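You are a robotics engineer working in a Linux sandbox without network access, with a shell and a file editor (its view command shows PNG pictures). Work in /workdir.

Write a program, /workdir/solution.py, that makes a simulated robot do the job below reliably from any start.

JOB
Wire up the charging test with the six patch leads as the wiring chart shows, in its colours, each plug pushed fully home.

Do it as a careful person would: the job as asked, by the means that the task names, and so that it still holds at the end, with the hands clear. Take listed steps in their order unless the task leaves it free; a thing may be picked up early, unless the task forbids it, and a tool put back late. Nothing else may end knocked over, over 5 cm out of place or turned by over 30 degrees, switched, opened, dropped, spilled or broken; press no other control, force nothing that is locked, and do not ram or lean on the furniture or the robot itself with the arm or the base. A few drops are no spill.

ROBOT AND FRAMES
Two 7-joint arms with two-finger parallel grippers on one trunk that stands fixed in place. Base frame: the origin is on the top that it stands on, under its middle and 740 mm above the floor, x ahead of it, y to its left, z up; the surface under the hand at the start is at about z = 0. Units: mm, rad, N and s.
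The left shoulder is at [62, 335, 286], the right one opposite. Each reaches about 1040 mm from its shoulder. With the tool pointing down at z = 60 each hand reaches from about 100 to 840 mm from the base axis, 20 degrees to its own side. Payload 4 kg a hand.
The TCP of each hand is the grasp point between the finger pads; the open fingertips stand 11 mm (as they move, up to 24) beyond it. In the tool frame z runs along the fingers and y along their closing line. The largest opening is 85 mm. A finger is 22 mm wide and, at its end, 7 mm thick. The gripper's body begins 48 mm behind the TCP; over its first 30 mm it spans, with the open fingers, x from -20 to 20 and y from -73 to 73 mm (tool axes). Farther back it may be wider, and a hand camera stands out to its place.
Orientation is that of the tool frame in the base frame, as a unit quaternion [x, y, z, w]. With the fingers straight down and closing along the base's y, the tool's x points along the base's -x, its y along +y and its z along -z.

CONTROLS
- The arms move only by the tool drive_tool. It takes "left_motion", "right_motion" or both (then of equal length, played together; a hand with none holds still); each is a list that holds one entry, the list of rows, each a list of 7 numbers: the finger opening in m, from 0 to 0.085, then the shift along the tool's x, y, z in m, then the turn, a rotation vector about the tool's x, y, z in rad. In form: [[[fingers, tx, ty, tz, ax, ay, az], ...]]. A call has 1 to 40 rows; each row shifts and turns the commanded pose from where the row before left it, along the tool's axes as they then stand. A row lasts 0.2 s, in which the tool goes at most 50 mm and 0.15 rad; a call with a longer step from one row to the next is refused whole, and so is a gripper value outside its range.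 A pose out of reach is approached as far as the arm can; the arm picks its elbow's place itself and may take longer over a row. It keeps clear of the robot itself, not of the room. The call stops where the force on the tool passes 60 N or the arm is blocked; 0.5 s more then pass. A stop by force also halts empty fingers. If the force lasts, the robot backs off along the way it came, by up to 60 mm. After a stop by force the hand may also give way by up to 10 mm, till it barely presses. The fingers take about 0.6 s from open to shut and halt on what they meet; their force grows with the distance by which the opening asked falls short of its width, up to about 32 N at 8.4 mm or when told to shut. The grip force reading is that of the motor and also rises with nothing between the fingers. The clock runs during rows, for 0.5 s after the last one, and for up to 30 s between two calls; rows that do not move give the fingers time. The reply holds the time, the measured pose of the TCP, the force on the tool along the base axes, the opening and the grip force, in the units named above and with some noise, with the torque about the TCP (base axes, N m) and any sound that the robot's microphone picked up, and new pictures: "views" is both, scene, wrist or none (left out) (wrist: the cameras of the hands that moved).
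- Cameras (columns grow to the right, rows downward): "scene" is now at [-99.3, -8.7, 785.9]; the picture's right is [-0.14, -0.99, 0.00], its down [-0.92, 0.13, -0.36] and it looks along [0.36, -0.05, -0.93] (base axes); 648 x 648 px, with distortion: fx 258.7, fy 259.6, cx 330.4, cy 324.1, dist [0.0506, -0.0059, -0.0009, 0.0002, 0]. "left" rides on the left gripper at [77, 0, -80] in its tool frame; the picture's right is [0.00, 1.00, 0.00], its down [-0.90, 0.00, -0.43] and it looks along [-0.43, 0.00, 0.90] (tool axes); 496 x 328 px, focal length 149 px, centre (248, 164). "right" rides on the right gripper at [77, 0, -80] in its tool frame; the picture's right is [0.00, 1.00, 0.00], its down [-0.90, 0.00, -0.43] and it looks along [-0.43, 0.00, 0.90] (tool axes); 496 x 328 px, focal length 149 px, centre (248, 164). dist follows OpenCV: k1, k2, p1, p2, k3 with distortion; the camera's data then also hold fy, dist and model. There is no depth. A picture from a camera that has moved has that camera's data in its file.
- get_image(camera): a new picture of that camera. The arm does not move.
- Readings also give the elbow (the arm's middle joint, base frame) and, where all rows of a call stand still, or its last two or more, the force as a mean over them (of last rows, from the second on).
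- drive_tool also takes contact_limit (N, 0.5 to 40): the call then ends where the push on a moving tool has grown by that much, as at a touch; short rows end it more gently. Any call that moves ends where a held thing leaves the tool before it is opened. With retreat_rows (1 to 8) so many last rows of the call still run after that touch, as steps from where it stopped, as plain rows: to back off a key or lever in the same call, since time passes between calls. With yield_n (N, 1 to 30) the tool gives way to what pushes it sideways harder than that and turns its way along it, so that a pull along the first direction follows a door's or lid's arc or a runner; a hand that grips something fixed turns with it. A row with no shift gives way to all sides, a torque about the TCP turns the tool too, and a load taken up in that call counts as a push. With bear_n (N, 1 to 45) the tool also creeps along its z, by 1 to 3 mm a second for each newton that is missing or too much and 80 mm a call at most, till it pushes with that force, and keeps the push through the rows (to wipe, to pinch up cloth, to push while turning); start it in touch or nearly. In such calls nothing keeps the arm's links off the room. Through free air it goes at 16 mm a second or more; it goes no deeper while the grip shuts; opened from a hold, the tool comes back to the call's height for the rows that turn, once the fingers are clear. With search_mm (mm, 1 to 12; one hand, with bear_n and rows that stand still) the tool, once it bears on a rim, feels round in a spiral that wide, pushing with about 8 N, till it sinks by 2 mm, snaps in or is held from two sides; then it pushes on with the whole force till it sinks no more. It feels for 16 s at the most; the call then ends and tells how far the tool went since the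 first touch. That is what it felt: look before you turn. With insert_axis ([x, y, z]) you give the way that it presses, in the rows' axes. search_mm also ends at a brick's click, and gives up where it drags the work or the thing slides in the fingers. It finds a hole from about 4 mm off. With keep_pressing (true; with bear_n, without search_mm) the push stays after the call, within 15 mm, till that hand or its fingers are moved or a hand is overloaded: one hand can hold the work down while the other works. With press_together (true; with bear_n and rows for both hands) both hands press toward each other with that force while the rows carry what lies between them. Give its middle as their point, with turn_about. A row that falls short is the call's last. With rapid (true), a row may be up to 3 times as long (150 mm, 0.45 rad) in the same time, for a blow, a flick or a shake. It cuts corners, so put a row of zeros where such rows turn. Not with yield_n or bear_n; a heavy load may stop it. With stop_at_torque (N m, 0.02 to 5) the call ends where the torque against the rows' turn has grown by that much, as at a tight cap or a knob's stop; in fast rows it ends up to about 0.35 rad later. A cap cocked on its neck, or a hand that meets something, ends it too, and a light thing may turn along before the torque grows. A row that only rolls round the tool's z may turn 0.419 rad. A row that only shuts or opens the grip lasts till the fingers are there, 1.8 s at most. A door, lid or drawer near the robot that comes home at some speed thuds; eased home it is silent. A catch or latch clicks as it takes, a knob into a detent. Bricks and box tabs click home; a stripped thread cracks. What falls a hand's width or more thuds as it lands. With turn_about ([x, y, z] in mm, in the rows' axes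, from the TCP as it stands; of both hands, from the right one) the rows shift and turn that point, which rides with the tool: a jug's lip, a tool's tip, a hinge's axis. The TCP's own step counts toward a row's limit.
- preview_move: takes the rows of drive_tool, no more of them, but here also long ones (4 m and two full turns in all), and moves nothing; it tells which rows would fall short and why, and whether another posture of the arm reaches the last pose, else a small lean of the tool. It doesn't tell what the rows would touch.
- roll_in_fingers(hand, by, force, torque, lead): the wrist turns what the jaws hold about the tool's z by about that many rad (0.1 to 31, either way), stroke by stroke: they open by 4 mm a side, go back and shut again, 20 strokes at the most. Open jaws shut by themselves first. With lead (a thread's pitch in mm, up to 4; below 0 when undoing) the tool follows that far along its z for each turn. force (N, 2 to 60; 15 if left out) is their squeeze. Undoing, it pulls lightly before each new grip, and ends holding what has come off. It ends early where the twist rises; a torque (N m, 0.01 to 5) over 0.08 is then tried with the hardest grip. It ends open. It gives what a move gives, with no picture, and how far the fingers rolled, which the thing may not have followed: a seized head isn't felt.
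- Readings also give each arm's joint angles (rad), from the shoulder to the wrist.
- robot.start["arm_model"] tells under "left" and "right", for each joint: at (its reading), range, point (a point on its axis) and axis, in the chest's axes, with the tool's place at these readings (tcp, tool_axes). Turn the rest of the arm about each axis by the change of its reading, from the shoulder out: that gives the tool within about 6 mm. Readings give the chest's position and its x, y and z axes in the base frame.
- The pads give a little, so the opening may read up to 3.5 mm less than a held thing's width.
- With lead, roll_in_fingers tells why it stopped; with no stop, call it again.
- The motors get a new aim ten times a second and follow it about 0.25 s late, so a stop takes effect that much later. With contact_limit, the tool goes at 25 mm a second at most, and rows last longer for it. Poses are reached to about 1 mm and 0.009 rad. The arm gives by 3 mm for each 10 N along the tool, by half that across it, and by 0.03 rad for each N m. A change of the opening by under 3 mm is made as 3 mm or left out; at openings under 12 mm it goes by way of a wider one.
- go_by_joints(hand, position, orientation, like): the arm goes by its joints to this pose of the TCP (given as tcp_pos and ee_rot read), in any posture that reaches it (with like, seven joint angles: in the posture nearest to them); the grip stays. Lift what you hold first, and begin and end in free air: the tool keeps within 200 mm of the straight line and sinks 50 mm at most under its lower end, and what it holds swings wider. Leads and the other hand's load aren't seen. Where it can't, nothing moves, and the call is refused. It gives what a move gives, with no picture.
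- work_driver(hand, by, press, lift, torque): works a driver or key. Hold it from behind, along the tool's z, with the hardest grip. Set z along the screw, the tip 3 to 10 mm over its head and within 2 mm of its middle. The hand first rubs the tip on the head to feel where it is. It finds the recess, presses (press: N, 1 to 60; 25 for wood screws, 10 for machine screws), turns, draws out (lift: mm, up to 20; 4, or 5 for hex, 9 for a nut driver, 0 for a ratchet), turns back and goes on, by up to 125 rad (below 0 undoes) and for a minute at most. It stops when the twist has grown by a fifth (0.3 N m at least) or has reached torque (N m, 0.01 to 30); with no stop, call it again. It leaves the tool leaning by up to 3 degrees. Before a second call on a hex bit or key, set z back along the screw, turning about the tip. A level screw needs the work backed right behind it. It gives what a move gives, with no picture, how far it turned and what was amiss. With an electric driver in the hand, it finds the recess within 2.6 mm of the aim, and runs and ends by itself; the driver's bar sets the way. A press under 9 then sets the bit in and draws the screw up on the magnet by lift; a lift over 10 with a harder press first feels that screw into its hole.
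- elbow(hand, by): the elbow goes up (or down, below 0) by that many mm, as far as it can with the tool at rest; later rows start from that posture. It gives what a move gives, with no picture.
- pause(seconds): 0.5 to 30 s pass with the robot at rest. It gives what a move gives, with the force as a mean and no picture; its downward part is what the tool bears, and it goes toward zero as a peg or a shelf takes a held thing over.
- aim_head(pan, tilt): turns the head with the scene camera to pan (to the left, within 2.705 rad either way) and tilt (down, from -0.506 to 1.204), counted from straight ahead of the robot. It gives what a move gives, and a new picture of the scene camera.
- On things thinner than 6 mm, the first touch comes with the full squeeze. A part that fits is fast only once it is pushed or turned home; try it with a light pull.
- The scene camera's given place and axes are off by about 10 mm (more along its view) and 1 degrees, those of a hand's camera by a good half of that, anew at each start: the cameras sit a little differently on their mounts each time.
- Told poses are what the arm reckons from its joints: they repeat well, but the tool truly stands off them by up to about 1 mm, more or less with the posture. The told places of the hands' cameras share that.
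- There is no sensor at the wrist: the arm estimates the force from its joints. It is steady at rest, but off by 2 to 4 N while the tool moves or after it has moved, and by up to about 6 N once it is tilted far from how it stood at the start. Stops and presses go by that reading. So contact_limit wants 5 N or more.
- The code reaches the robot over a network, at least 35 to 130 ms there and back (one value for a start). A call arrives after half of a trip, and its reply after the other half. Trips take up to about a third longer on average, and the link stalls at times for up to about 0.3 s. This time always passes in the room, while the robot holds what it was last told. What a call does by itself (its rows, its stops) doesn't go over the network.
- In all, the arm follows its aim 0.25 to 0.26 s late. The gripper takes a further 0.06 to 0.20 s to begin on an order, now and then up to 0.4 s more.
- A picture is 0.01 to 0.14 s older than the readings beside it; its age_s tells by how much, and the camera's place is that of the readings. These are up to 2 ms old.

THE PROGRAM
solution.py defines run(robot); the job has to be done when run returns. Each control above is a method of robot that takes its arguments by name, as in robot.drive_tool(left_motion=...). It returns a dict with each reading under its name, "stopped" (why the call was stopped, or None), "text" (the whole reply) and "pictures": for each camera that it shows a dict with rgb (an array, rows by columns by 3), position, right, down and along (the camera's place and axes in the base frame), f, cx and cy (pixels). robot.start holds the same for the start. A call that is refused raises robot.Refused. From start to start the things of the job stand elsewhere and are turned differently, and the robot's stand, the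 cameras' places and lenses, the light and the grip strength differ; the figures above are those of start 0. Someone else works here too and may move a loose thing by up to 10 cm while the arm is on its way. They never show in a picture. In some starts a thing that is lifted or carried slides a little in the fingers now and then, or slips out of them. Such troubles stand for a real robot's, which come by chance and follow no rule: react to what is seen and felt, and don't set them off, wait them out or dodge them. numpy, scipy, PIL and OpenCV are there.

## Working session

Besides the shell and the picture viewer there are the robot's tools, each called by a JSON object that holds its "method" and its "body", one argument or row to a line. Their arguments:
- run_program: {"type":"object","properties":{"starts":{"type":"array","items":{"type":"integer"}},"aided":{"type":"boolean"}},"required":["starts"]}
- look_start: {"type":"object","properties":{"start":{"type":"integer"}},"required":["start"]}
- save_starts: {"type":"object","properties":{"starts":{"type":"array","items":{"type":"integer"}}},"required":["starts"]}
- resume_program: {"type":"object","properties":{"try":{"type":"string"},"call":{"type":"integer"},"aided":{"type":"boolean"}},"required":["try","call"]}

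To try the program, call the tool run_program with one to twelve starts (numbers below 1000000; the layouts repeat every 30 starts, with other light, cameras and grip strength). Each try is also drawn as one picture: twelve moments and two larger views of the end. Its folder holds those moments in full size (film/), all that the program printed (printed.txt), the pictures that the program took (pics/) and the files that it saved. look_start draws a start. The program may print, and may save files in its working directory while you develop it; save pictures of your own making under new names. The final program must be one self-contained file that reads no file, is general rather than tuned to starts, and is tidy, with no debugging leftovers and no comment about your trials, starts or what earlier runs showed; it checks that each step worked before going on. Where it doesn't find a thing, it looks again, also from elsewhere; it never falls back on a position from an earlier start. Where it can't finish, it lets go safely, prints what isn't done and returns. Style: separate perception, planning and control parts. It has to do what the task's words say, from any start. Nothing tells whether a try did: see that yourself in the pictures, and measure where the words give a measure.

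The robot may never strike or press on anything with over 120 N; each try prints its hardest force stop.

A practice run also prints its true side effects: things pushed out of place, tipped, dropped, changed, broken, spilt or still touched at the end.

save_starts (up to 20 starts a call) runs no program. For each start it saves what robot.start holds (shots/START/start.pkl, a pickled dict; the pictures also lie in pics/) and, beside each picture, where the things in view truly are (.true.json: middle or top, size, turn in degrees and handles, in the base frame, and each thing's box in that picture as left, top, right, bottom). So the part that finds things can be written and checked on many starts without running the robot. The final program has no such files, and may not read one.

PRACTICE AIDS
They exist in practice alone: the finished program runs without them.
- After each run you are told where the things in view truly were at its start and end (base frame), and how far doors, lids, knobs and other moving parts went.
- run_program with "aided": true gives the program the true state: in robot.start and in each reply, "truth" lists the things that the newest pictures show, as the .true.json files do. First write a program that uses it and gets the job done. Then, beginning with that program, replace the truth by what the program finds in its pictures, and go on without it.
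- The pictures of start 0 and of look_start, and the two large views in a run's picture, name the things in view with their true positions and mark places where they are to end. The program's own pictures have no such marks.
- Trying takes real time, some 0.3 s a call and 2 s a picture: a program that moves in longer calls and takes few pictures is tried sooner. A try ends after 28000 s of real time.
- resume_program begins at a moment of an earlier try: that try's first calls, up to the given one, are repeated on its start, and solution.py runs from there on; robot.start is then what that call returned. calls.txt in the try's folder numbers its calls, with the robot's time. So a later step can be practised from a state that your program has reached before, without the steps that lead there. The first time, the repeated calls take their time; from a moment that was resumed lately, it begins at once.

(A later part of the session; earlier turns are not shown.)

```bash
cd /workdir && cat src/30_leads.py
```

```text
# ======================================================================================================
# Perception: leads on the bench
# ======================================================================================================

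X_STEP, Y_STEP = np.eye(3)[:2]
CORD_STEP = 4.0  # between the points along a cord
# By what share each colour darkens the bench in red, green and blue.
DARKENING = np.array([[0.12, 0.80, 0.72], [0.04, 0.18, 0.78], [0.80, 0.48, 0.06], [0.80, 0.78, 0.72]], np.float32)
FINGER_OUTLINE = np.array([(x, side * y, z) for x, y, z in ((11, 23, 25), (18, 38, -15), (20, 68, -56), (-20, 68, -56))
                           for side in (-1, 1)], float)


class Plug(namedtuple('Plug', 'colour centre yaw score')):
    """A plug that lies on the bench with its pin toward yaw."""
    READS = (9.5, 14.0)  # the opening of fingers that hold it

    def at(self, along, across=0.0):
        along, across = (np.asarray(v, float)[..., None] for v in (along, across))
        return self.centre + along * heading(self.yaw) + across * heading(self.yaw + np.pi / 2)

    def spine(self):
        return self.at(np.arange(TAIL, TIP + 1, 4))


class Bight(Plug):
    """A place on a cord that runs along yaw there."""
    READS = (0.8, 8.0)

    def spine(self):
        return self.at(np.arange(-20, 21, 4))


class Lead(namedtuple('Lead', 'colour plugs cord socket')):
    """A lead's loose plugs, points along its cord from the first plug on, and the socket that it hangs from."""

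    def spine(self):
        return np.vstack([self.cord] + [plug.spine() for plug in self.plugs])


def pillar(x, y, radius, height):
    angles = np.linspace(0, 2 * np.pi, 20)
    return np.array([(x + radius * np.cos(a), y + radius * np.sin(a), z) for a in angles for z in (0, height)])


def hidden_by(view, solid, points):
    """Which of the points, all at one height, lie behind or within a convex solid as the camera sees it."""
    height = points[0, 0, 2]
    solid = solid.copy()
    solid[:, 2] = np.minimum(solid[:, 2], height + 0.8 * (view.position[2] - height))
    outline = view.cast(solid, height * UP, UP) - points[0, 0]
    mask = np.zeros(points.shape[:2], np.uint8)
    cv2.fillConvexPoly(mask, cv2.convexHull(np.round(outline[:, 1::-1]).astype(np.int32)), 1)
    return mask > 0


def sharpness(view, pose, panel, points):
    """With how many pixels a millimetre of the bench shows at each point; 0 where it doesn't show."""
    in_picture = np.zeros(view.rgb.shape[:2], np.uint8)
    in_picture[2:-2, 2:-2] = 1
    fingers = view.project(pose.to_base(FINGER_OUTLINE))
    fingers = np.vstack([fingers, fingers + [0, 400]])
    cv2.fillConvexPoly(in_picture, cv2.convexHull(fingers.astype(np.int32)), 0)
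    rays = points - view.position
    depth = rays @ view.axes[:, 2]
    u, out, _ = panel.local(points)
    shows = (view.sample(points, in_picture, cv2.INTER_NEAREST) > 0) & (depth > 20)
    shows &= ((out > 3) | (u < -50) | (u > 610)) & (out > -60) & (u > -285) & (u < WALL_U) & (points[..., 0] > -45)
    solids = [pillar(0, 0, ARM_RADIUS + 5, 100), pillar(-20, 0, 95, MAST_FOOT_HEIGHT).clip([-150, -42, 85], [75, 42, 150])]
    solids += [pillar(SHOULDER[0], side * SHOULDER[1], ARM_RADIUS + 4, 330) for side in (-1, 1)]
    for first, last, height in INSTRUMENTS.values():
        solids.append(np.array([panel.at(a, b, c) for a in (first - 3, last + 3) for b in (2, -60) for c in (0, height + 2)]))
        if height > 150:
            solids.append(np.array([panel.at(a, b, c) for a in (first + 20, last - 20) for b in (15, 0) for c in (70, 116)]))
    for socket in panel.plugged:
        solids.append(np.array([panel.socket(socket, out) + side * panel.along + rise * UP
                                for out in (0, STANDS_OUT - 6) for side in (-9, 9) for rise in (-7, 7)]))
    for solid in solids:
        shows &= ~hidden_by(view, solid, points)
    fineness = view.focal[0] * -rays[..., 2] / (np.maximum(depth, 20) * np.linalg.norm(rays, axis=2))
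    return np.where(shows & (fineness > 0.3), fineness, 0).astype(np.float32)


def blur_within(image, mask, sigma):
    """The image smoothed from the pixels of the mask alone, and how much of them there is about."""
    weight = cv2.GaussianBlur(mask.astype(np.float32), (0, 0), sigma)[..., None]
    return cv2.GaussianBlur(image * mask[..., None], (0, 0), sigma) / (weight + 1e-6), weight


def bare_bench(image, shows):
    """The top view with everything narrow painted over, and by what share each pixel is a narrow dip."""
    dimmest = (blur_within(image, shows, 0.8)[0] / np.median(image[shows], 0)).min(2) * shows
    disc = cv2.getStructuringElement(cv2.MORPH_ELLIPSE, (21, 21))
    around = cv2.erode(np.where(shows, cv2.dilate(dimmest, disc), 9).astype(np.float32), disc)
    dip = (1 - dimmest / (around + 1e-6)) * shows
    bare = shows & (cv2.dilate((dip > 0.28).astype(np.uint8), np.ones((5, 5))) == 0)
    (near, weight), (far, _) = blur_within(image, bare, 3.5), blur_within(image, bare, 10)
    share = np.clip(weight / 0.15, 0, 1)
    return share * near + (1 - share) * far + 1e-3, dip


def colour_cover(image, shows):
    """How much of each pixel of a top view each lead colour covers, and how well lit it is (up to 1)."""
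    image = image.astype(np.float32) + 6
    bench, dip = bare_bench(image, shows)
    ratio = image / bench
    darker = 1 - ratio / np.maximum(ratio.max(2, keepdims=True), 1)
    hue = unit(DARKENING - 0.45 * DARKENING.mean(1, keepdims=True))
    likeness = (darker - 0.45 * darker.mean(2, keepdims=True)) @ hue.T
    amount = darker @ (DARKENING / (DARKENING ** 2).sum(1, keepdims=True)).T
    brownish = (ratio[..., 0] - ratio[..., 2]) / (ratio.mean(2) + 0.1)
    amount[..., -1] = np.minimum(amount[..., -1], dip / 0.7) * np.clip(1.4 - 4 * brownish, 0.3, 1)
    ahead = (likeness - np.sort(likeness, 2)[..., -2:].mean(2, keepdims=True)) / (np.abs(likeness).max(2, keepdims=True) + 0.02)
    cover = np.clip(amount, 0, 1) * np.clip(0.5 + 15 * ahead, 0, 1) * shows[..., None]
    light = bench[..., 1] / np.percentile(bench[..., 1][shows], 70)
    return cover.astype(np.float32), cv2.erode(np.where(shows, np.minimum(light, 1), 1).astype(np.float32), np.ones((15, 15)))


class Ground:
    """A top view of part of the bench at one height, a pixel for each millimetre: the cover of each colour."""

    def __init__(self, corner, size):
        self.corner = np.array(corner, float)
        self.cover = np.zeros((*size, len(COLOURS)), np.float32)
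        self.sharpness = np.zeros(size, np.float32)
        self.fresh = True  # nothing was moved since all of it was last unseen

    def add(self, view, pose, panel):
        """Takes over what the view shows about as well as it is known, or better."""
        middle = (view.position - self.corner)[:2].astype(int)
        low, high = np.maximum(middle - 420, 0), np.minimum(middle + 420, self.sharpness.shape)
        window = np.s_[low[0]:high[0], low[1]:high[1]]
        points = grid(self.corner + [*low, 0], Y_STEP, X_STEP, *(high - low)[::-1])
        fineness = sharpness(view, pose, panel, points)
        if not fineness.any():
            return
        cover, light = colour_cover(view.sample(points, smoothing=cv2.INTER_CUBIC), fineness > 0)
        from_edge = cv2.distanceTransform((fineness > 0).astype(np.uint8), cv2.DIST_L2, 3)
        fineness *= (0.6 + 0.4 * light) * np.minimum(0.7 + from_edge / 40, 1)
        better = fineness > 0.9 * self.sharpness[window]
        self.cover[window][better], self.sharpness[window][better] = cover[better], fineness[better]

    def near(self, points, reach):
        """The mask of the cells within reach of any of the points."""
        mask = np.zeros(self.sharpness.shape, np.uint8)
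        for row, column in np.round(np.reshape(points, (-1, 3)) - self.corner)[:, :2].astype(int).tolist():
            cv2.circle(mask, (column, row), int(reach), 1, -1)
        return mask > 0

    def forget(self, points=None, reach=0):
        """Marks the ground round the points, or all of it, as unseen."""
        stale = np.s_[:] if points is None else self.near(points, reach)
        self.cover[stale], self.sharpness[stale], self.fresh = 0, 0, points is None

    def read(self, image, points):
        cells = (np.asarray(points, float) - self.corner).astype(np.float32)
        flat = cells.reshape(-1, 3)
        flat = np.vstack([flat, np.zeros((-len(flat) % 256, 3), np.float32)]).reshape(-1, 256, 3)
        values = cv2.remap(image, flat[..., 1], flat[..., 0], cv2.INTER_LINEAR)
        return values.reshape(-1, *image.shape[2:])[:cells.size // 3].reshape(cells.shape[:-1] + image.shape[2:])

    def layer(self, colour):
        return np.ascontiguousarray(self.cover[..., COLOURS.index(colour)])

    def points_of(self, mask):
        return self.corner + np.pad(np.argwhere(mask), ((0, 0), (0, 1)))


def plug_scores(ground, layer, centres, yaws):
    """How much like a plug the layer looks for each pair of a centre and a yaw (near 1 for a clean one)."""
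    ahead = np.stack([np.cos(yaws), np.sin(yaws), 0 * yaws], -1)[:, None]
    aside = np.cross(UP, ahead)

    def cover(along, across):
        places = np.array(list(itertools.product(along, across)), float)
        return ground.read(layer, centres[:, None] + places[:, :1] * ahead + places[:, 1:] * aside).mean(1)

    quarters = [cover(along, side * np.array([2.5, 4.3])) for along in ((-16, -12, -8, -5), (-1, 2, 6, 10)) for side in (-1, 1)]
    body = 0.5 * np.mean(quarters, 0) + 0.5 * np.min(quarters, 0)
    return (body + 0.2 * cover((-20, -23, -26), (-1, 1)) + 0.1 * cover((-30, -33, -36), (0,))
            - 0.7 * cover(np.arange(REAR - 6, FRONT + 1, 5), (-11, -9, 9, 11))
            - 0.45 * cover(FRONT + np.array([3, 5, 8]), (-5, -3.5, 3.5, 5)) - 0.2 * cover((-26, -29, -32), (-6, 6))) / 1.15


def find_plugs(ground, colour, least=0.42):
    """The plugs of this colour that lie on the ground, the clearest first."""
    layer = ground.layer(colour)
    thickness = cv2.GaussianBlur(layer, (0, 0), 3.5)
    seeds = ground.points_of((thickness > 0.42) & (thickness >= cv2.dilate(thickness, np.ones((7, 7)))))
    coarse = np.array(list(itertools.product(np.arange(-12, 10, 3.0), (-2, 0, 2), rad(np.arange(0, 360, 12)))))
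    fine = np.array(list(itertools.product(np.arange(-2, 2.1, 1), np.arange(-1.5, 1.6, 0.75), rad(np.arange(-8, 9, 2)))))
    found = []
    for seed in seeds:
        plug = Plug(colour, seed, 0.0, 0.0)
        for trials in (coarse, fine):
            yaws = plug.yaw + trials[:, 2]
            ahead = np.stack([np.cos(yaws), np.sin(yaws), 0 * yaws], -1)
            centres = plug.centre + trials[:, :1] * ahead + trials[:, 1:2] * np.cross(UP, ahead)
            scores = plug_scores(ground, layer, centres, yaws)
            best = scores.argmax()
            plug = Plug(colour, np.r_[centres[best, :2], BODY_RADIUS], wrap(yaws[best]), scores[best])
        found.append(plug)
    plugs = []
    for plug in sorted(found, key=lambda plug: -plug.score):
        body = plug.at([REAR, -8, 2, FRONT - 2])
        if plug.score > least and all(gap_between(body, other.at(np.arange(TAIL, FRONT, 3))) > 8 for other in plugs):
            plugs.append(plug)
    return plugs


def gap_between(points, others):
    """The least distance, seen from above, between two sets of points."""
    if not len(points) or not len(others):
        return np.inf
    return cKDTree(others[:, :2]).query(points[:, :2])[0].min()


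def cord_courses(ground, plug):
    """Follows the plug's cord step by step; yields the likeliest courses so far, their headings and costs."""
    bends, width = np.array([-0.42, -0.26, -0.12, 0, 0.12, 0.26, 0.42]), 400
    own = ground.layer(plug.colour)
    layer = np.maximum(np.minimum(cv2.GaussianBlur(own, (0, 0), 0.8) / 0.45, 1),
                       np.where(ground.sharpness > 0, 0.6 * (ground.cover.sum(2) - own), 0.55)).astype(np.float32)
    courses = plug.at(TAIL)[None, None]
    angles, costs = np.array([plug.yaw + np.pi]), np.zeros(1)
    for _ in range(int(1.15 * CORD_LENGTH[plug.colour] / CORD_STEP)):
        parents = np.repeat(np.arange(len(angles)), len(bends))
        angles = (angles[:, None] + bends).ravel()
        places = courses[parents, -1] + CORD_STEP * np.stack([np.cos(angles), np.sin(angles), 0 * angles], 1)
        costs = (costs[:, None] + 2.5 * bends ** 2).ravel() + 1 - ground.read(layer, places)
        order = np.argsort(costs)
        cells = np.round(np.c_[places[:, :2] / 1.5, wrap(angles) / 0.15]).astype(np.int64) @ [1 << 24, 1 << 10, 1]
        kept = order[np.sort(np.unique(cells[order], return_index=True)[1])[:width]]
        angles, costs = angles[kept], costs[kept]
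        courses = np.concatenate([courses[parents[kept]], places[kept, None]], 1)
        yield courses, angles, costs


def follow_cord(ground, plug):
    """The plug's cord for as far as it shows well."""
    return min(((costs[0] - 0.5 * courses.shape[1], courses[0]) for courses, _, costs in cord_courses(ground, plug)),
               key=lambda entry: entry[0])[1]


def trace_cord(ground, plug, ends):
    """For each of the ends (plugs) how badly the plug's cord leads there, and its course."""
    length = CORD_LENGTH[plug.colour]
    best = [(np.inf, None)] * len(ends)
    for courses, angles, costs in cord_courses(ground, plug) if ends else ():
        run = (courses.shape[1] - 1) * CORD_STEP
        for index, end in enumerate(ends) if run > 0.7 * length else ():
            parallax = 2 + end.centre[2] / 3
            totals = (costs + (np.linalg.norm((courses[:, -1] - end.at(TAIL))[:, :2], axis=1) / parallax) ** 2
                      + 3 * wrap(angles - end.yaw) ** 2 + ((run - length) / (0.06 * length)) ** 2)
            if totals.min() < best[index][0]:
                best[index] = (totals.min(), courses[totals.argmin()])
    return [(cost * CORD_STEP / length, course) for cost, course in best]


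def find_leads(ground, panel, colour, loose, sockets):
    """The leads of one colour: so many loose ones, and those that hang from the sockets."""
    plugs = find_plugs(ground, colour)[:2 * loose + len(sockets) + 3]
    ends = plugs + [Plug(colour, panel.socket(socket, FRONT), panel.yaw, 3.0) for socket in sockets]
    links = {}
    for first, plug in enumerate(plugs):
        for second, (cost, course) in enumerate(trace_cord(ground, plug, ends[first + 1:]), first + 1):
            within_reach = np.linalg.norm(plug.at(TAIL) - ends[second].at(TAIL)) < CORD_LENGTH[colour] + 15
            if cost < 0.45 or within_reach and (second >= len(plugs) or colour != 'red'):
                links[first, second] = (1.5 * (1 - min(cost, 0.8)) + 0.5 * (plug.score + ends[second].score),
                                        course if cost < 0.45 else None)
    choices = [choice for size in range(loose + len(sockets) + 1) for choice in itertools.combinations(links, size)
               if len(set(itertools.chain(*choice))) == 2 * size and sum(b < len(plugs) for _, b in choice) <= loose]
    chosen = max(choices, key=lambda choice: sum(links[pair][0] for pair in choice))
    leads = [Lead(colour, (plugs[a], plugs[b]), links[a, b][1], None) if b < len(plugs) else
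             Lead(colour, (plugs[a],), links[a, b][1], sockets[b - len(plugs)]) for a, b in chosen]
    singles = [plug for index, plug in enumerate(plugs) if plug.score > 0.6 and not any(index in pair for pair in chosen)]
    leads += [Lead(colour, (plug,), None, None) for plug in singles[:loose - sum(len(lead.plugs) == 2 for lead in leads)]]
    return [lead._replace(cord=follow_cord(ground, lead.plugs[0])) if lead.cord is None else lead for lead in leads]


def plug_outlines(centre, axis):
    """Points round the ends of the plug's pin, body and boot."""
    aside = unit(np.cross(UP, axis))
    angles = np.linspace(0, 2 * np.pi, 24, endpoint=False)[:, None]
    circle = np.cos(angles) * aside + np.sin(angles) * np.cross(axis, aside)
    return [np.vstack([centre + along * axis + radius * circle for along, radius in ends]) for ends in (
        ((TIP, 0.6 * PIN_RADIUS), (TIP - 1.5, PIN_RADIUS), (FRONT, PIN_RADIUS)),
        ((FRONT, BODY_RADIUS), (REAR, BODY_RADIUS)), ((REAR, BOOT_RADIUS), (TAIL, CORD_RADIUS)))]


def silhouette(outlines, size, blur):
    """How much of each pixel the convex outlines (columns and rows) cover."""
    finer = 6
    image = np.zeros((size[0] * finer, size[1] * finer), np.uint8)
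    for outline in outlines:
        corners = np.round(((outline + 0.5) * finer - 0.5) * 16).astype(np.int32)
        cv2.fillConvexPoly(image, cv2.convexHull(corners), 255, cv2.LINE_8, 4)
    return cv2.GaussianBlur(cv2.resize(image.astype(np.float32) / 255, size[::-1], interpolation=cv2.INTER_AREA), (0, 0), blur)


def descend(cost, start, steps, rounds=4):
    """The values near start with the least cost, by steps that are halved in each round."""
    best, least = np.array(start, float), cost(np.array(start, float))
    for scale in 0.5 ** np.arange(rounds):
        for _ in range(12):
            trials = [best + sign * scale * step for step in steps for sign in (-1, 1)]
            costs = [cost(trial) for trial in trials]
            if min(costs) >= least:
                break
            best, least = trials[int(np.argmin(costs))], min(costs)
    return best, least


def measure_plug(view, ground, plug):
    """The plug's place refined by fitting its outline to a ground that was made from this view alone."""
    points = grid(plug.at(-40, -20), heading(plug.yaw), heading(plug.yaw + np.pi / 2), 70, 41)
    on_ground = view.cast(points, ground.corner, UP)
    cover = ground.read(ground.layer(plug.colour), on_ground)
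    covered = 1 - np.clip(ground.read(ground.cover, on_ground).sum(2) - cover, 0, 1)
    weight = covered * (ground.read(ground.sharpness, on_ground) > 0.2)
    weight[:, :12] = 0
    if plug.colour == 'black':
        weight[17:24, 50:] = 0
    frame = np.stack([heading(plug.yaw), heading(plug.yaw + np.pi / 2)], 1)

    def misfit(values):
        outlines = plug_outlines(plug.at(*values[:2]), heading(plug.yaw + values[2]))[1:]
        shape = silhouette([(view.cast(outline, plug.centre, UP) - points[0, 0]) @ frame for outline in outlines], cover.shape, 1.0)
        gain = np.clip((weight * shape * cover).sum() / ((weight * shape * shape).sum() + 1e-6), 0.5, 1.2)
        return (weight * (cover - gain * shape) ** 2).sum()

    values, _ = descend(misfit, np.zeros(3), np.diag([1.6, 1.2, 0.06]))
    return plug._replace(centre=plug.at(*values[:2]), yaw=wrap(plug.yaw + values[2]))
```

```bash
cd /workdir && cat src/50_reach.py src/70_hand.py src/80_bench.py
```

```text
# ======================================================================================================
# Planning: what the arms can reach
# ======================================================================================================

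CRUISE_HEIGHT = 215.0
TOOL_OUTLINE = np.array([(x, side * y, z) for near, far, y, z in (
    (-11, 11, 22, 24), (-20, 20, 45, -22), (-20, 20, 68, -56), (-40, 40, 60, -85), (60, 95, 18, -62),
    (60, 95, 18, -98), (-46, 46, 46, -120), (-46, 85, 46, -170), (-46, 85, 46, -210), (-46, 46, 46, -260))
    for x in (near, far) for side in (-1, 0, 1)], float)

Posture = namedtuple('Posture', 'joints elbow wrist')


def shoulder_of(hand):
    return SHOULDER * [1, SIDE[hand], 1]


def posture(hand, pose, swivel=0.0):
    """The elbow-up posture at this pose with the elbow swung outward by swivel; None out of reach."""
    mirror = np.array([1, SIDE[hand], 1])
    axes = pose.axes * np.outer(mirror, mirror)
    wrist = pose.position * mirror - WRIST_TO_TCP * axes[:, 2]
    span = np.linalg.norm(wrist - SHOULDER)
    if not UPPER_ARM - FOREARM < span < UPPER_ARM + FOREARM:
        return None
    line = (wrist - SHOULDER) / span
    raised = unit(UP - line[2] * line)
    along = (UPPER_ARM ** 2 - FOREARM ** 2 + span ** 2) / (2 * span)
    upper = (along * line + np.sqrt(UPPER_ARM ** 2 - along ** 2) * (turn(-swivel * line) @ raised)) / UPPER_ARM
    elbow = SHOULDER + UPPER_ARM * upper
    q1, q2 = -np.arctan2(upper[1], upper[0]), np.arccos(upper[2])
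    frame = turn([0, 0, -q1]) @ turn([0, q2, 0])
    fore = frame.T @ unit(wrist - elbow)
    q3, q4 = np.arctan2(fore[1], fore[0]), np.arccos(fore[2])
    rest = (frame @ turn([0, 0, q3]) @ turn([0, q4, 0])).T @ axes * [-1, -1, 1]
    q5, q6, q7 = np.arctan2(rest[1, 2], rest[0, 2]), np.arccos(rest[2, 2]), np.arctan2(rest[2, 1], -rest[2, 0])
    return Posture(np.array([q1, q2, q3, q4, q5, q6, q7]), elbow * mirror, wrist * mirror)


def joint_margin(found):
    """How far a posture is from the joints' limits, full stretch and a straight wrist."""
    if found is None:
        return -1.0
    q1, _, _, q4, q5, q6, q7 = found.joints
    return min(2.9 - abs(q1), 2.48 - q4, (q4 - 0.42) / 2, 2.2 - abs(q5), 1.98 - q6, q6 - 0.2, (2.95 - abs(q7)) / 2)


def instrument_gap(panel, points):
    """How far each point is from the block that holds the instruments with their dials and rocker."""
    u, out, z = panel.local(points)
    knobs = np.hypot(np.maximum(out - 13, 0), np.maximum(np.abs(z - 94) - 22, 0))
    beside = np.maximum(np.abs(u - 278) - 320, 0)
    block = np.hypot(np.maximum(out, 0), np.maximum(z - 162, 0))
    return np.hypot(np.minimum(block, np.where(u > 120, knobs, np.inf)), beside)


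def fixture_gap(panel, points, columns=HANDS):
    """How far each point is from the instruments, the wall, the camera's mast and the arms' columns."""
    from_mast = np.hypot(points[:, 0], points[:, 1])
    gaps = [instrument_gap(panel, points), WALL_U - panel.local(points)[0], from_mast - MAST_RADIUS,
            np.maximum(from_mast - MAST_FOOT_RADIUS, points[:, 2] - MAST_FOOT_HEIGHT)]
    u, out, z = panel.local(points)
    for socket in panel.plugged:
        gaps.append(np.hypot(np.maximum(out - STANDS_OUT, 0), np.maximum(np.hypot(u - SOCKETS[socket], z - SOCKET_HEIGHT) - 12, 0)))
    for column in columns:
        offset = points - shoulder_of(column)
        offset[:, 2] = np.maximum(offset[:, 2], 0)
        gaps.append(np.linalg.norm(offset, axis=1) - ARM_RADIUS - 8)
    return np.min(gaps, 0)


def ease(hand, pose, panel):
    """Above 0 where the hand can take this pose without touching anything; 1 is ample."""
    upright, swung = posture(hand, pose), posture(hand, pose, 0.6)
    if upright is None:
        return -1.0
    shares = np.linspace(0, 1, 6)[:, None]
    links = np.vstack([part for found in (upright, swung) for part in (
        found.elbow + shares * (found.wrist - found.elbow), found.elbow + 0.6 * shares * (shoulder_of(hand) - found.elbow))])
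    other = [name for name in HANDS if name != hand]
    return min(max(joint_margin(upright), joint_margin(swung)) / 0.25,
               (fixture_gap(panel, links, other).min() - ARM_RADIUS - 10) / 30,
               (fixture_gap(panel, pose.to_base(TOOL_OUTLINE)).min() - 5) / 15, 1.0)


def bearing(hand, pose):
    """The wrist's direction and distance from the shoulder, and the tool's yaw from that within the wrist's range."""
    offset = pose.position - WRIST_TO_TCP * pose.axes[:, 2] - shoulder_of(hand)
    azimuth = np.arctan2(offset[1], offset[0])
    return np.array([azimuth, np.hypot(*offset[:2]), SIDE[hand] * (SIDE[hand] * (lean_of(pose.axes)[0] - azimuth) % (2 * np.pi))])


def yaw_change(hand, start, goal):
    """By how much the tool turns from start to goal, the way round that the wrist can follow."""
    azimuth, _, twist = bearing(hand, goal) - bearing(hand, start)
    return wrap(azimuth) + twist


def sweep(hand, start, goal, curved=False):
    """Poses along a straight line, or along a curve round the shoulder."""
    lean, shift = np.array(lean_of(start.axes)), goal.position - start.position
    change = np.r_[yaw_change(hand, start, goal), (lean_of(goal.axes) - lean)[1:]]
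    (azimuth, span, _), (goal_azimuth, goal_span, _) = bearing(hand, start), bearing(hand, goal)
    count = int(max(np.linalg.norm(shift) / 40, np.linalg.norm(change) / 0.13)) + 1
    way = []
    for share in np.arange(1, count + 1) / count:
        position, axes = start.position + share * shift, tool_axes(*(lean + share * change))
        if curved:
            wrist = (span + share * (goal_span - span)) * heading(azimuth + share * wrap(goal_azimuth - azimuth))
            position[:2] = (shoulder_of(hand) + wrist + WRIST_TO_TCP * axes[:, 2])[:2]
        way.append(Pose(position, axes))
    return way


def at_height(pose, height):
    return Pose(np.array([*pose.position[:2], height]), pose.axes)


def upright(pose):
    return Pose(pose.position, tool_axes(lean_of(pose.axes)[0]))


def routes(hand, start, goal, panel, lowest=0.0, tether=None):
    """Free ways from start to goal that cross at the height lowest or above, the plainest first.

    A tether is a point and the distance from it within which the hand has to stay.
    """
    level = max(lowest, start.position[2], goal.position[2])
    least = min(ease(hand, start, panel), ease(hand, goal, panel), 0.05) - 0.05
    anchor, length = tether or (start.position, np.inf)
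    length = max(length, *(np.linalg.norm(pose.position - anchor) + 15 for pose in (start, goal)))
    for height in sorted({level, *(max(level, CRUISE_HEIGHT + more) for more in (-60, 0, 60))}):
        over_start, over_goal = at_height(start, height), at_height(goal, height)
        middle = Pose(np.array([300.0, 0, height]), tool_axes(SIDE[hand] * rad(60)))
        for by_way_of, curved in itertools.product(([], [upright(over_start), upright(over_goal)], [middle]), (False, True)):
            corners = [start, over_start, *by_way_of, over_goal, goal]
            way = [pose for a, b in zip(corners, corners[1:]) for pose in sweep(hand, a, b, curved)
                   if not (np.allclose(a.position, b.position) and np.allclose(a.axes, b.axes))]
            if all(np.linalg.norm(pose.position - anchor) < length and ease(hand, pose, panel) >= least for pose in way):
                yield way or [goal]


def look_poses(hand, panel, target, height, near_yaw):
    """Poses that put the hand's camera over the target at about this height, the handiest first."""
    rated = []
    for swing, tilt, extra in itertools.product(rad(np.arange(-150, 181, 30)), rad([0, -15, 15]), (0, 50, 100)):
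        axes = tool_axes(near_yaw + swing, tilt)
        camera = target + (height + extra) * (UP - np.tan(tilt + rad(3)) * heading(near_yaw + swing))
        pose = Pose(camera - axes @ CAMERA_IN_TOOL, axes)
        comfort = ease(hand, pose, panel)
        if comfort > 0.2 and panel.local(camera)[1] > 30:
            rated.append((comfort - 0.5 * abs(tilt) - extra / 100 - 0.3 * abs(swing), pose))
    return [pose for _, pose in sorted(rated, key=lambda entry: -entry[0])]


# ======================================================================================================
# Control: one hand
# ======================================================================================================

OPEN, AJAR, SHUT = 26.0, 19.0, 0.0
PARKED = Pose(np.array([480.0, 330.0, 715.0]), tool_axes(rad(90), 0, rad(-45)))  # of the left hand


class Trouble(Exception):
    """A step didn't work."""


class Hand:
    """Moves one hand and keeps its latest readings and its commanded pose (aim)."""

    def __init__(self, robot, name):
        self.robot, self.name = robot, name
        self.opening, self.mount, self.parked, self.sounds = 85.0, np.zeros(6), False, ''
        self.note(robot.start)
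        self.aim, self.settled = self.pose, 0

    def note(self, reply):
        self.reply = reply
        self.pose = Pose(np.array(reply[f'{self.name}_tcp_pos'], float),
                         Rotation.from_quat(reply[f'{self.name}_ee_rot']).as_matrix())
        self.force = np.array(reply[f'{self.name}_ft_force'], float)
        self.width = reply[f'{self.name}_gripper_width']
        self.sounds += f' {reply.get("heard") or ""}'.rstrip()

    def rows(self, poses):
        return [[self.opening / 1000, *((b.position - a.position) @ a.axes / 1000).tolist(),
                 *turn_between(a.axes, b.axes).tolist()] for a, b in zip([self.aim] + poses, poses)]

    def steps(self, way, step):
        """The way cut into one pose for each row."""
        poses = []
        for a, b in zip([self.aim] + way, way):
            shift, spin = b.position - a.position, turn_between(a.axes, b.axes)
            count = int(max(np.linalg.norm(shift) / (step + 0.5), np.linalg.norm(spin) / 0.145)) + 1
            poses += [Pose(a.position + share * shift, a.axes @ turn(share * spin))
                      for share in np.arange(1, count + 1) / count]
        return poses

    def drive(self, way, step=40.0, rest=0, picture=False, **options):
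        """Drives along the way, step mm a row, and rests for some rows; False if the robot stopped it."""
        poses = self.steps(way, step)
        poses += [poses[-1] if poses else self.aim] * rest
        while poses:
            now, poses = poses[:40], poses[40:]
            self.note(self.robot.drive_tool(**{f'{self.name}_motion': [self.rows(now)]}, **options,
                                            views='wrist' if picture and not poses else 'none'))
            if self.reply['stopped']:
                self.aim, self.settled = self.pose, 0
                return False
            self.aim = now[-1]
        return True

    def move(self, way, step=40.0, picture=False):
        """Drives through free air and makes sure that the hand arrives."""
        for _ in range(3):
            finished = self.drive(way, step, rest=int(picture), picture=picture)
            shift, spin = self.pose.position - self.aim.position, turn_between(self.aim.axes, self.pose.axes)
            arrived = np.linalg.norm(shift) < 2.5 and np.linalg.norm(spin) < 0.025
            self.settled = self.settled + 1 if arrived else 1
            share = max(1 / self.settled, 0.2)
            self.aim = Pose(self.aim.position + share * shift, self.aim.axes @ turn(share * spin))
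            if finished and arrived:
                return
            if not finished or np.linalg.norm(shift) > 15:
                break
            way = way[-1:]
        raise Trouble(f'the {self.name} hand did not get to {way[-1].position.round()}: {self.reply["stopped"]}')

    def can_drive(self, way):
        """Whether the robot itself expects to follow the way."""
        way = way[::-1][::len(way) // 40 + 1][::-1]
        try:
            return 'fall short' not in self.robot.preview_move(**{f'{self.name}_motion': [self.rows(way)]})['text']
        except self.robot.Refused:
            return False

    def swing(self, pose):
        """Goes to a pose in free air by the joints, into the elbow-up posture; False if it can't."""
        try:
            self.note(self.robot.go_by_joints(hand=self.name, position=pose.position.tolist(),
                                              orientation=Rotation.from_matrix(pose.axes).as_quat().tolist(),
                                              like=posture(self.name, pose, 0.2).joints.tolist()))
        except self.robot.Refused:
            return False
        self.aim, self.settled = self.pose, 0
        return np.linalg.norm(self.pose.position - pose.position) < 10

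    def grip(self, opening, picture=False):
        if opening != self.opening:
            self.opening = opening
            self.drive([], rest=4 if opening == SHUT else 2, picture=picture)

    def picture(self):
        """The picture at the present pose."""
        if self.name not in self.reply.get('pictures', {}):
            self.reply = dict(self.reply, pictures=self.robot.get_image(camera=self.name)['pictures'])
        return self.reply['pictures'][self.name]

    def view(self):
        return View(self.picture(), self.mount)


# ======================================================================================================
# Control: getting about and looking
# ======================================================================================================

# Poses for calibrating the left hand's camera (y, out, z, then yaw, tilt and roll in degrees).
FIRST_SIGHT_POSES = ((-50, 100, 150, 0, 40, 0), (-70, 95, 135, 0, 25, 0), (-130, 90, 130, 0, 30, 0), (0, 85, 170, 15, 25, 0))
CALIBRATION_POSES = ((-50, 75, 100, 0, 30, 0), (-60, 65, 140, 0, 45, 15), (-120, 60, 130, 0, 10, 0),
                     (-30, 65, 95, 35, 30, 0), (-120, 65, 95, -25, 30, 0), (-150, 75, 100, 0, 35, -20))
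SURVEY_HEIGHT, CLOSE_HEIGHT = 240.0, 170.0  # of the camera
CLEAR_HEIGHT = 90.0  # of the TCP, with the fingers over all plugs and cords


class Bench:
    """Both hands, of which one works while the other is parked, and the instrument row."""

    def __init__(self, robot):
        self.robot = robot
        self.hands = {name: Hand(robot, name) for name in HANDS}
        self.panel, self.ground, self.sightings = None, None, []

    def park(self, hand):
        if hand.parked:
            return
        if hand.pose.position[2] < CRUISE_HEIGHT + 40:
            hand.drive([at_height(hand.aim, CRUISE_HEIGHT + 45)])
        mirror = np.array([1, SIDE[hand.name], 1])
        if not hand.swing(Pose(PARKED.position * mirror, PARKED.axes * np.outer(mirror, mirror))):
            raise Trouble(f'the {hand.name} arm could not be parked')
        hand.parked = True

    def take(self, name):
        """The named hand, ready to work, with the other one out of the way."""
        for other in self.hands.values():
            if other.name != name:
                self.park(other)
        hand = self.hands[name]
        if hand.parked:
            self.unfold(hand)
        hand.grip(OPEN)
        return hand

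    def unfold(self, hand):
        if not hand.swing(Pose(np.array([300.0, 0, CRUISE_HEIGHT + 60]), tool_axes(SIDE[hand.name] * rad(20)))):
            raise Trouble(f'the {hand.name} arm could not be brought to the bench')
        hand.parked = False

    def travel(self, hand, goal, lowest=0.0, step=40.0, picture=False, tether=None):
        for way in itertools.islice(routes(hand.name, hand.aim, goal, self.panel, lowest, tether), 8):
            if hand.can_drive(way):
                return hand.move(way, step, picture)
        raise Trouble(f'the {hand.name} hand has no way to {goal.position.round()}')

    def visit(self, hand, pose):
        """Takes the empty hand to a pose for a picture; False if it can't get there."""
        try:
            if ease(hand.name, pose, self.panel) > 0:
                self.travel(hand, pose, lowest=CLEAR_HEIGHT, picture=True)
                return True
        except Trouble:
            pass
        return False

    def find_instruments(self):
        """Finds the instrument row roughly with the scene camera."""
        picture = self.robot.start['pictures']['scene']
        for pan in (0.0, -0.4, 0.4, None):
            self.panel, fit = find_panel(View(picture), np.arange(280, 560, 5), np.arange(40, 460, 5),
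                                         rad(np.arange(-16, 17, 2)))
            if fit > 0.65:
                return
            if pan is not None:
                for hand in self.hands.values():
                    self.park(hand)
                picture = self.robot.aim_head(pan=pan, tilt=1.1)['pictures']['scene']
        raise Trouble('the instruments were not found')

    def sight_sockets(self, hand, slack, least):
        """Adds the sockets in the hand's picture to the sightings and fits the panel and mounts anew."""
        found = find_sockets(hand.view(), self.panel, slack)
        if len(found) < least:
            return False
        sightings = self.sightings + [(hand.name, hand.picture(), found)]
        panel, mounts, misfit = adjust(self.panel, sightings)
        if misfit > 0.4:
            return False
        self.panel, self.sightings = panel, sightings
        for name, mount in mounts.items():
            self.hands[name].mount = mount
        return True

    def calibrate(self, name):
        """Measures the sockets and the hand camera's mount from several sides."""
        hand, side = self.take(name), SIDE[name]

        def pose_at(y, out, z, yaw, tilt, roll):
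            u = self.panel.local([self.panel.origin[0], side * y, 0])[0]
            return Pose(self.panel.at(u, out, z), tool_axes(self.panel.yaw + side * rad(yaw), rad(tilt), side * rad(roll)))

        for values in FIRST_SIGHT_POSES:
            if not self.sightings and self.visit(hand, pose_at(*values)):
                self.sight_sockets(hand, slack=55, least=6)
        good = 0
        for further, (y, out, *rest) in itertools.product((0, 25, -12), CALIBRATION_POSES if self.sightings else ()):
            if good < len(CALIBRATION_POSES) and self.visit(hand, pose_at(y, out + further, *rest)):
                good += self.sight_sockets(hand, *((20, 5) if good < 3 else (8, 3)))
        if good < 3:
            raise Trouble(f'the {name} camera did not find the sockets')

    def prepare(self):
        self.find_instruments()
        for hand in self.hands.values():
            self.park(hand)
        for name in HANDS[::-1]:
            self.calibrate(name)
        self.ground = Ground([-45, self.panel.origin[1] - WALL_U, 4], (int(self.panel.origin[0]) + 105, 1150))

    def look(self, hand, target, height, yaw=None):
        """A view from above the target, or None if this hand can't get there."""
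        yaw = lean_of(hand.aim.axes)[0] if yaw is None else yaw
        for pose in look_poses(hand.name, self.panel, target * [1, 1, 0], height, yaw)[:4]:
            if self.visit(hand, pose):
                self.ground.add(hand.view(), hand.pose, self.panel)
                return hand.view()
        return None

    def survey(self):
        """Looks at those parts of the bench that haven't been seen since they last changed."""
        cell = 10
        points = grid(self.ground.corner, cell * Y_STEP, cell * X_STEP, *(np.array(self.ground.sharpness.shape[::-1]) // cell))
        u, out, _ = self.panel.local(points)
        wanted = (out > 20) & (u > -170) & (u < 760) & (points[..., 0] > 70)
        wanted &= fixture_gap(self.panel, points.reshape(-1, 3)).reshape(u.shape) > 20
        footprint = cv2.getStructuringElement(cv2.MORPH_ELLIPSE, (21, 21)).astype(np.float32)
        for name in sorted(HANDS, key=lambda name: self.hands[name].parked):
            untried = wanted.copy()
            while True:
                missing = (untried & (self.ground.read(self.ground.sharpness, points) < 0.3)).astype(np.float32)
                if cv2.blur(missing, (5, 5)).max() < 0.35:
                    break
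                gain = cv2.filter2D(missing, -1, footprint, borderType=cv2.BORDER_CONSTANT) + 0.3 * cv2.blur(missing, (7, 7)) * 49
                gain *= (out > 75) / (1 + np.linalg.norm(points - self.hands[name].aim.position * [1, 1, 0], axis=2) / 900)
                target = points[np.unravel_index(gain.argmax(), gain.shape)]
                if look_poses(name, self.panel, target * [1, 1, 0], SURVEY_HEIGHT, 0):
                    self.look(self.take(name), target, SURVEY_HEIGHT)
                    wanted &= np.linalg.norm(points - target, axis=2) > 60
                untried &= np.linalg.norm(points - target, axis=2) > 100

    def leads(self):
        """The leads that aren't wired yet, and whether all their loose plugs were found."""
        found = []
        for colour in COLOURS:
            plugged = [[socket for socket in sockets if socket in self.panel.plugged] for wanted, *sockets in CHART if wanted == colour]
            if any(len(sockets) < 2 for sockets in plugged):
                found += find_leads(self.ground, self.panel, colour, plugged.count([]), [sockets[0] for sockets in plugged if len(sockets) == 1])
        return found, sum(len(lead.plugs) for lead in found) + len(self.panel.plugged) == 2 * len(CHART)
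```

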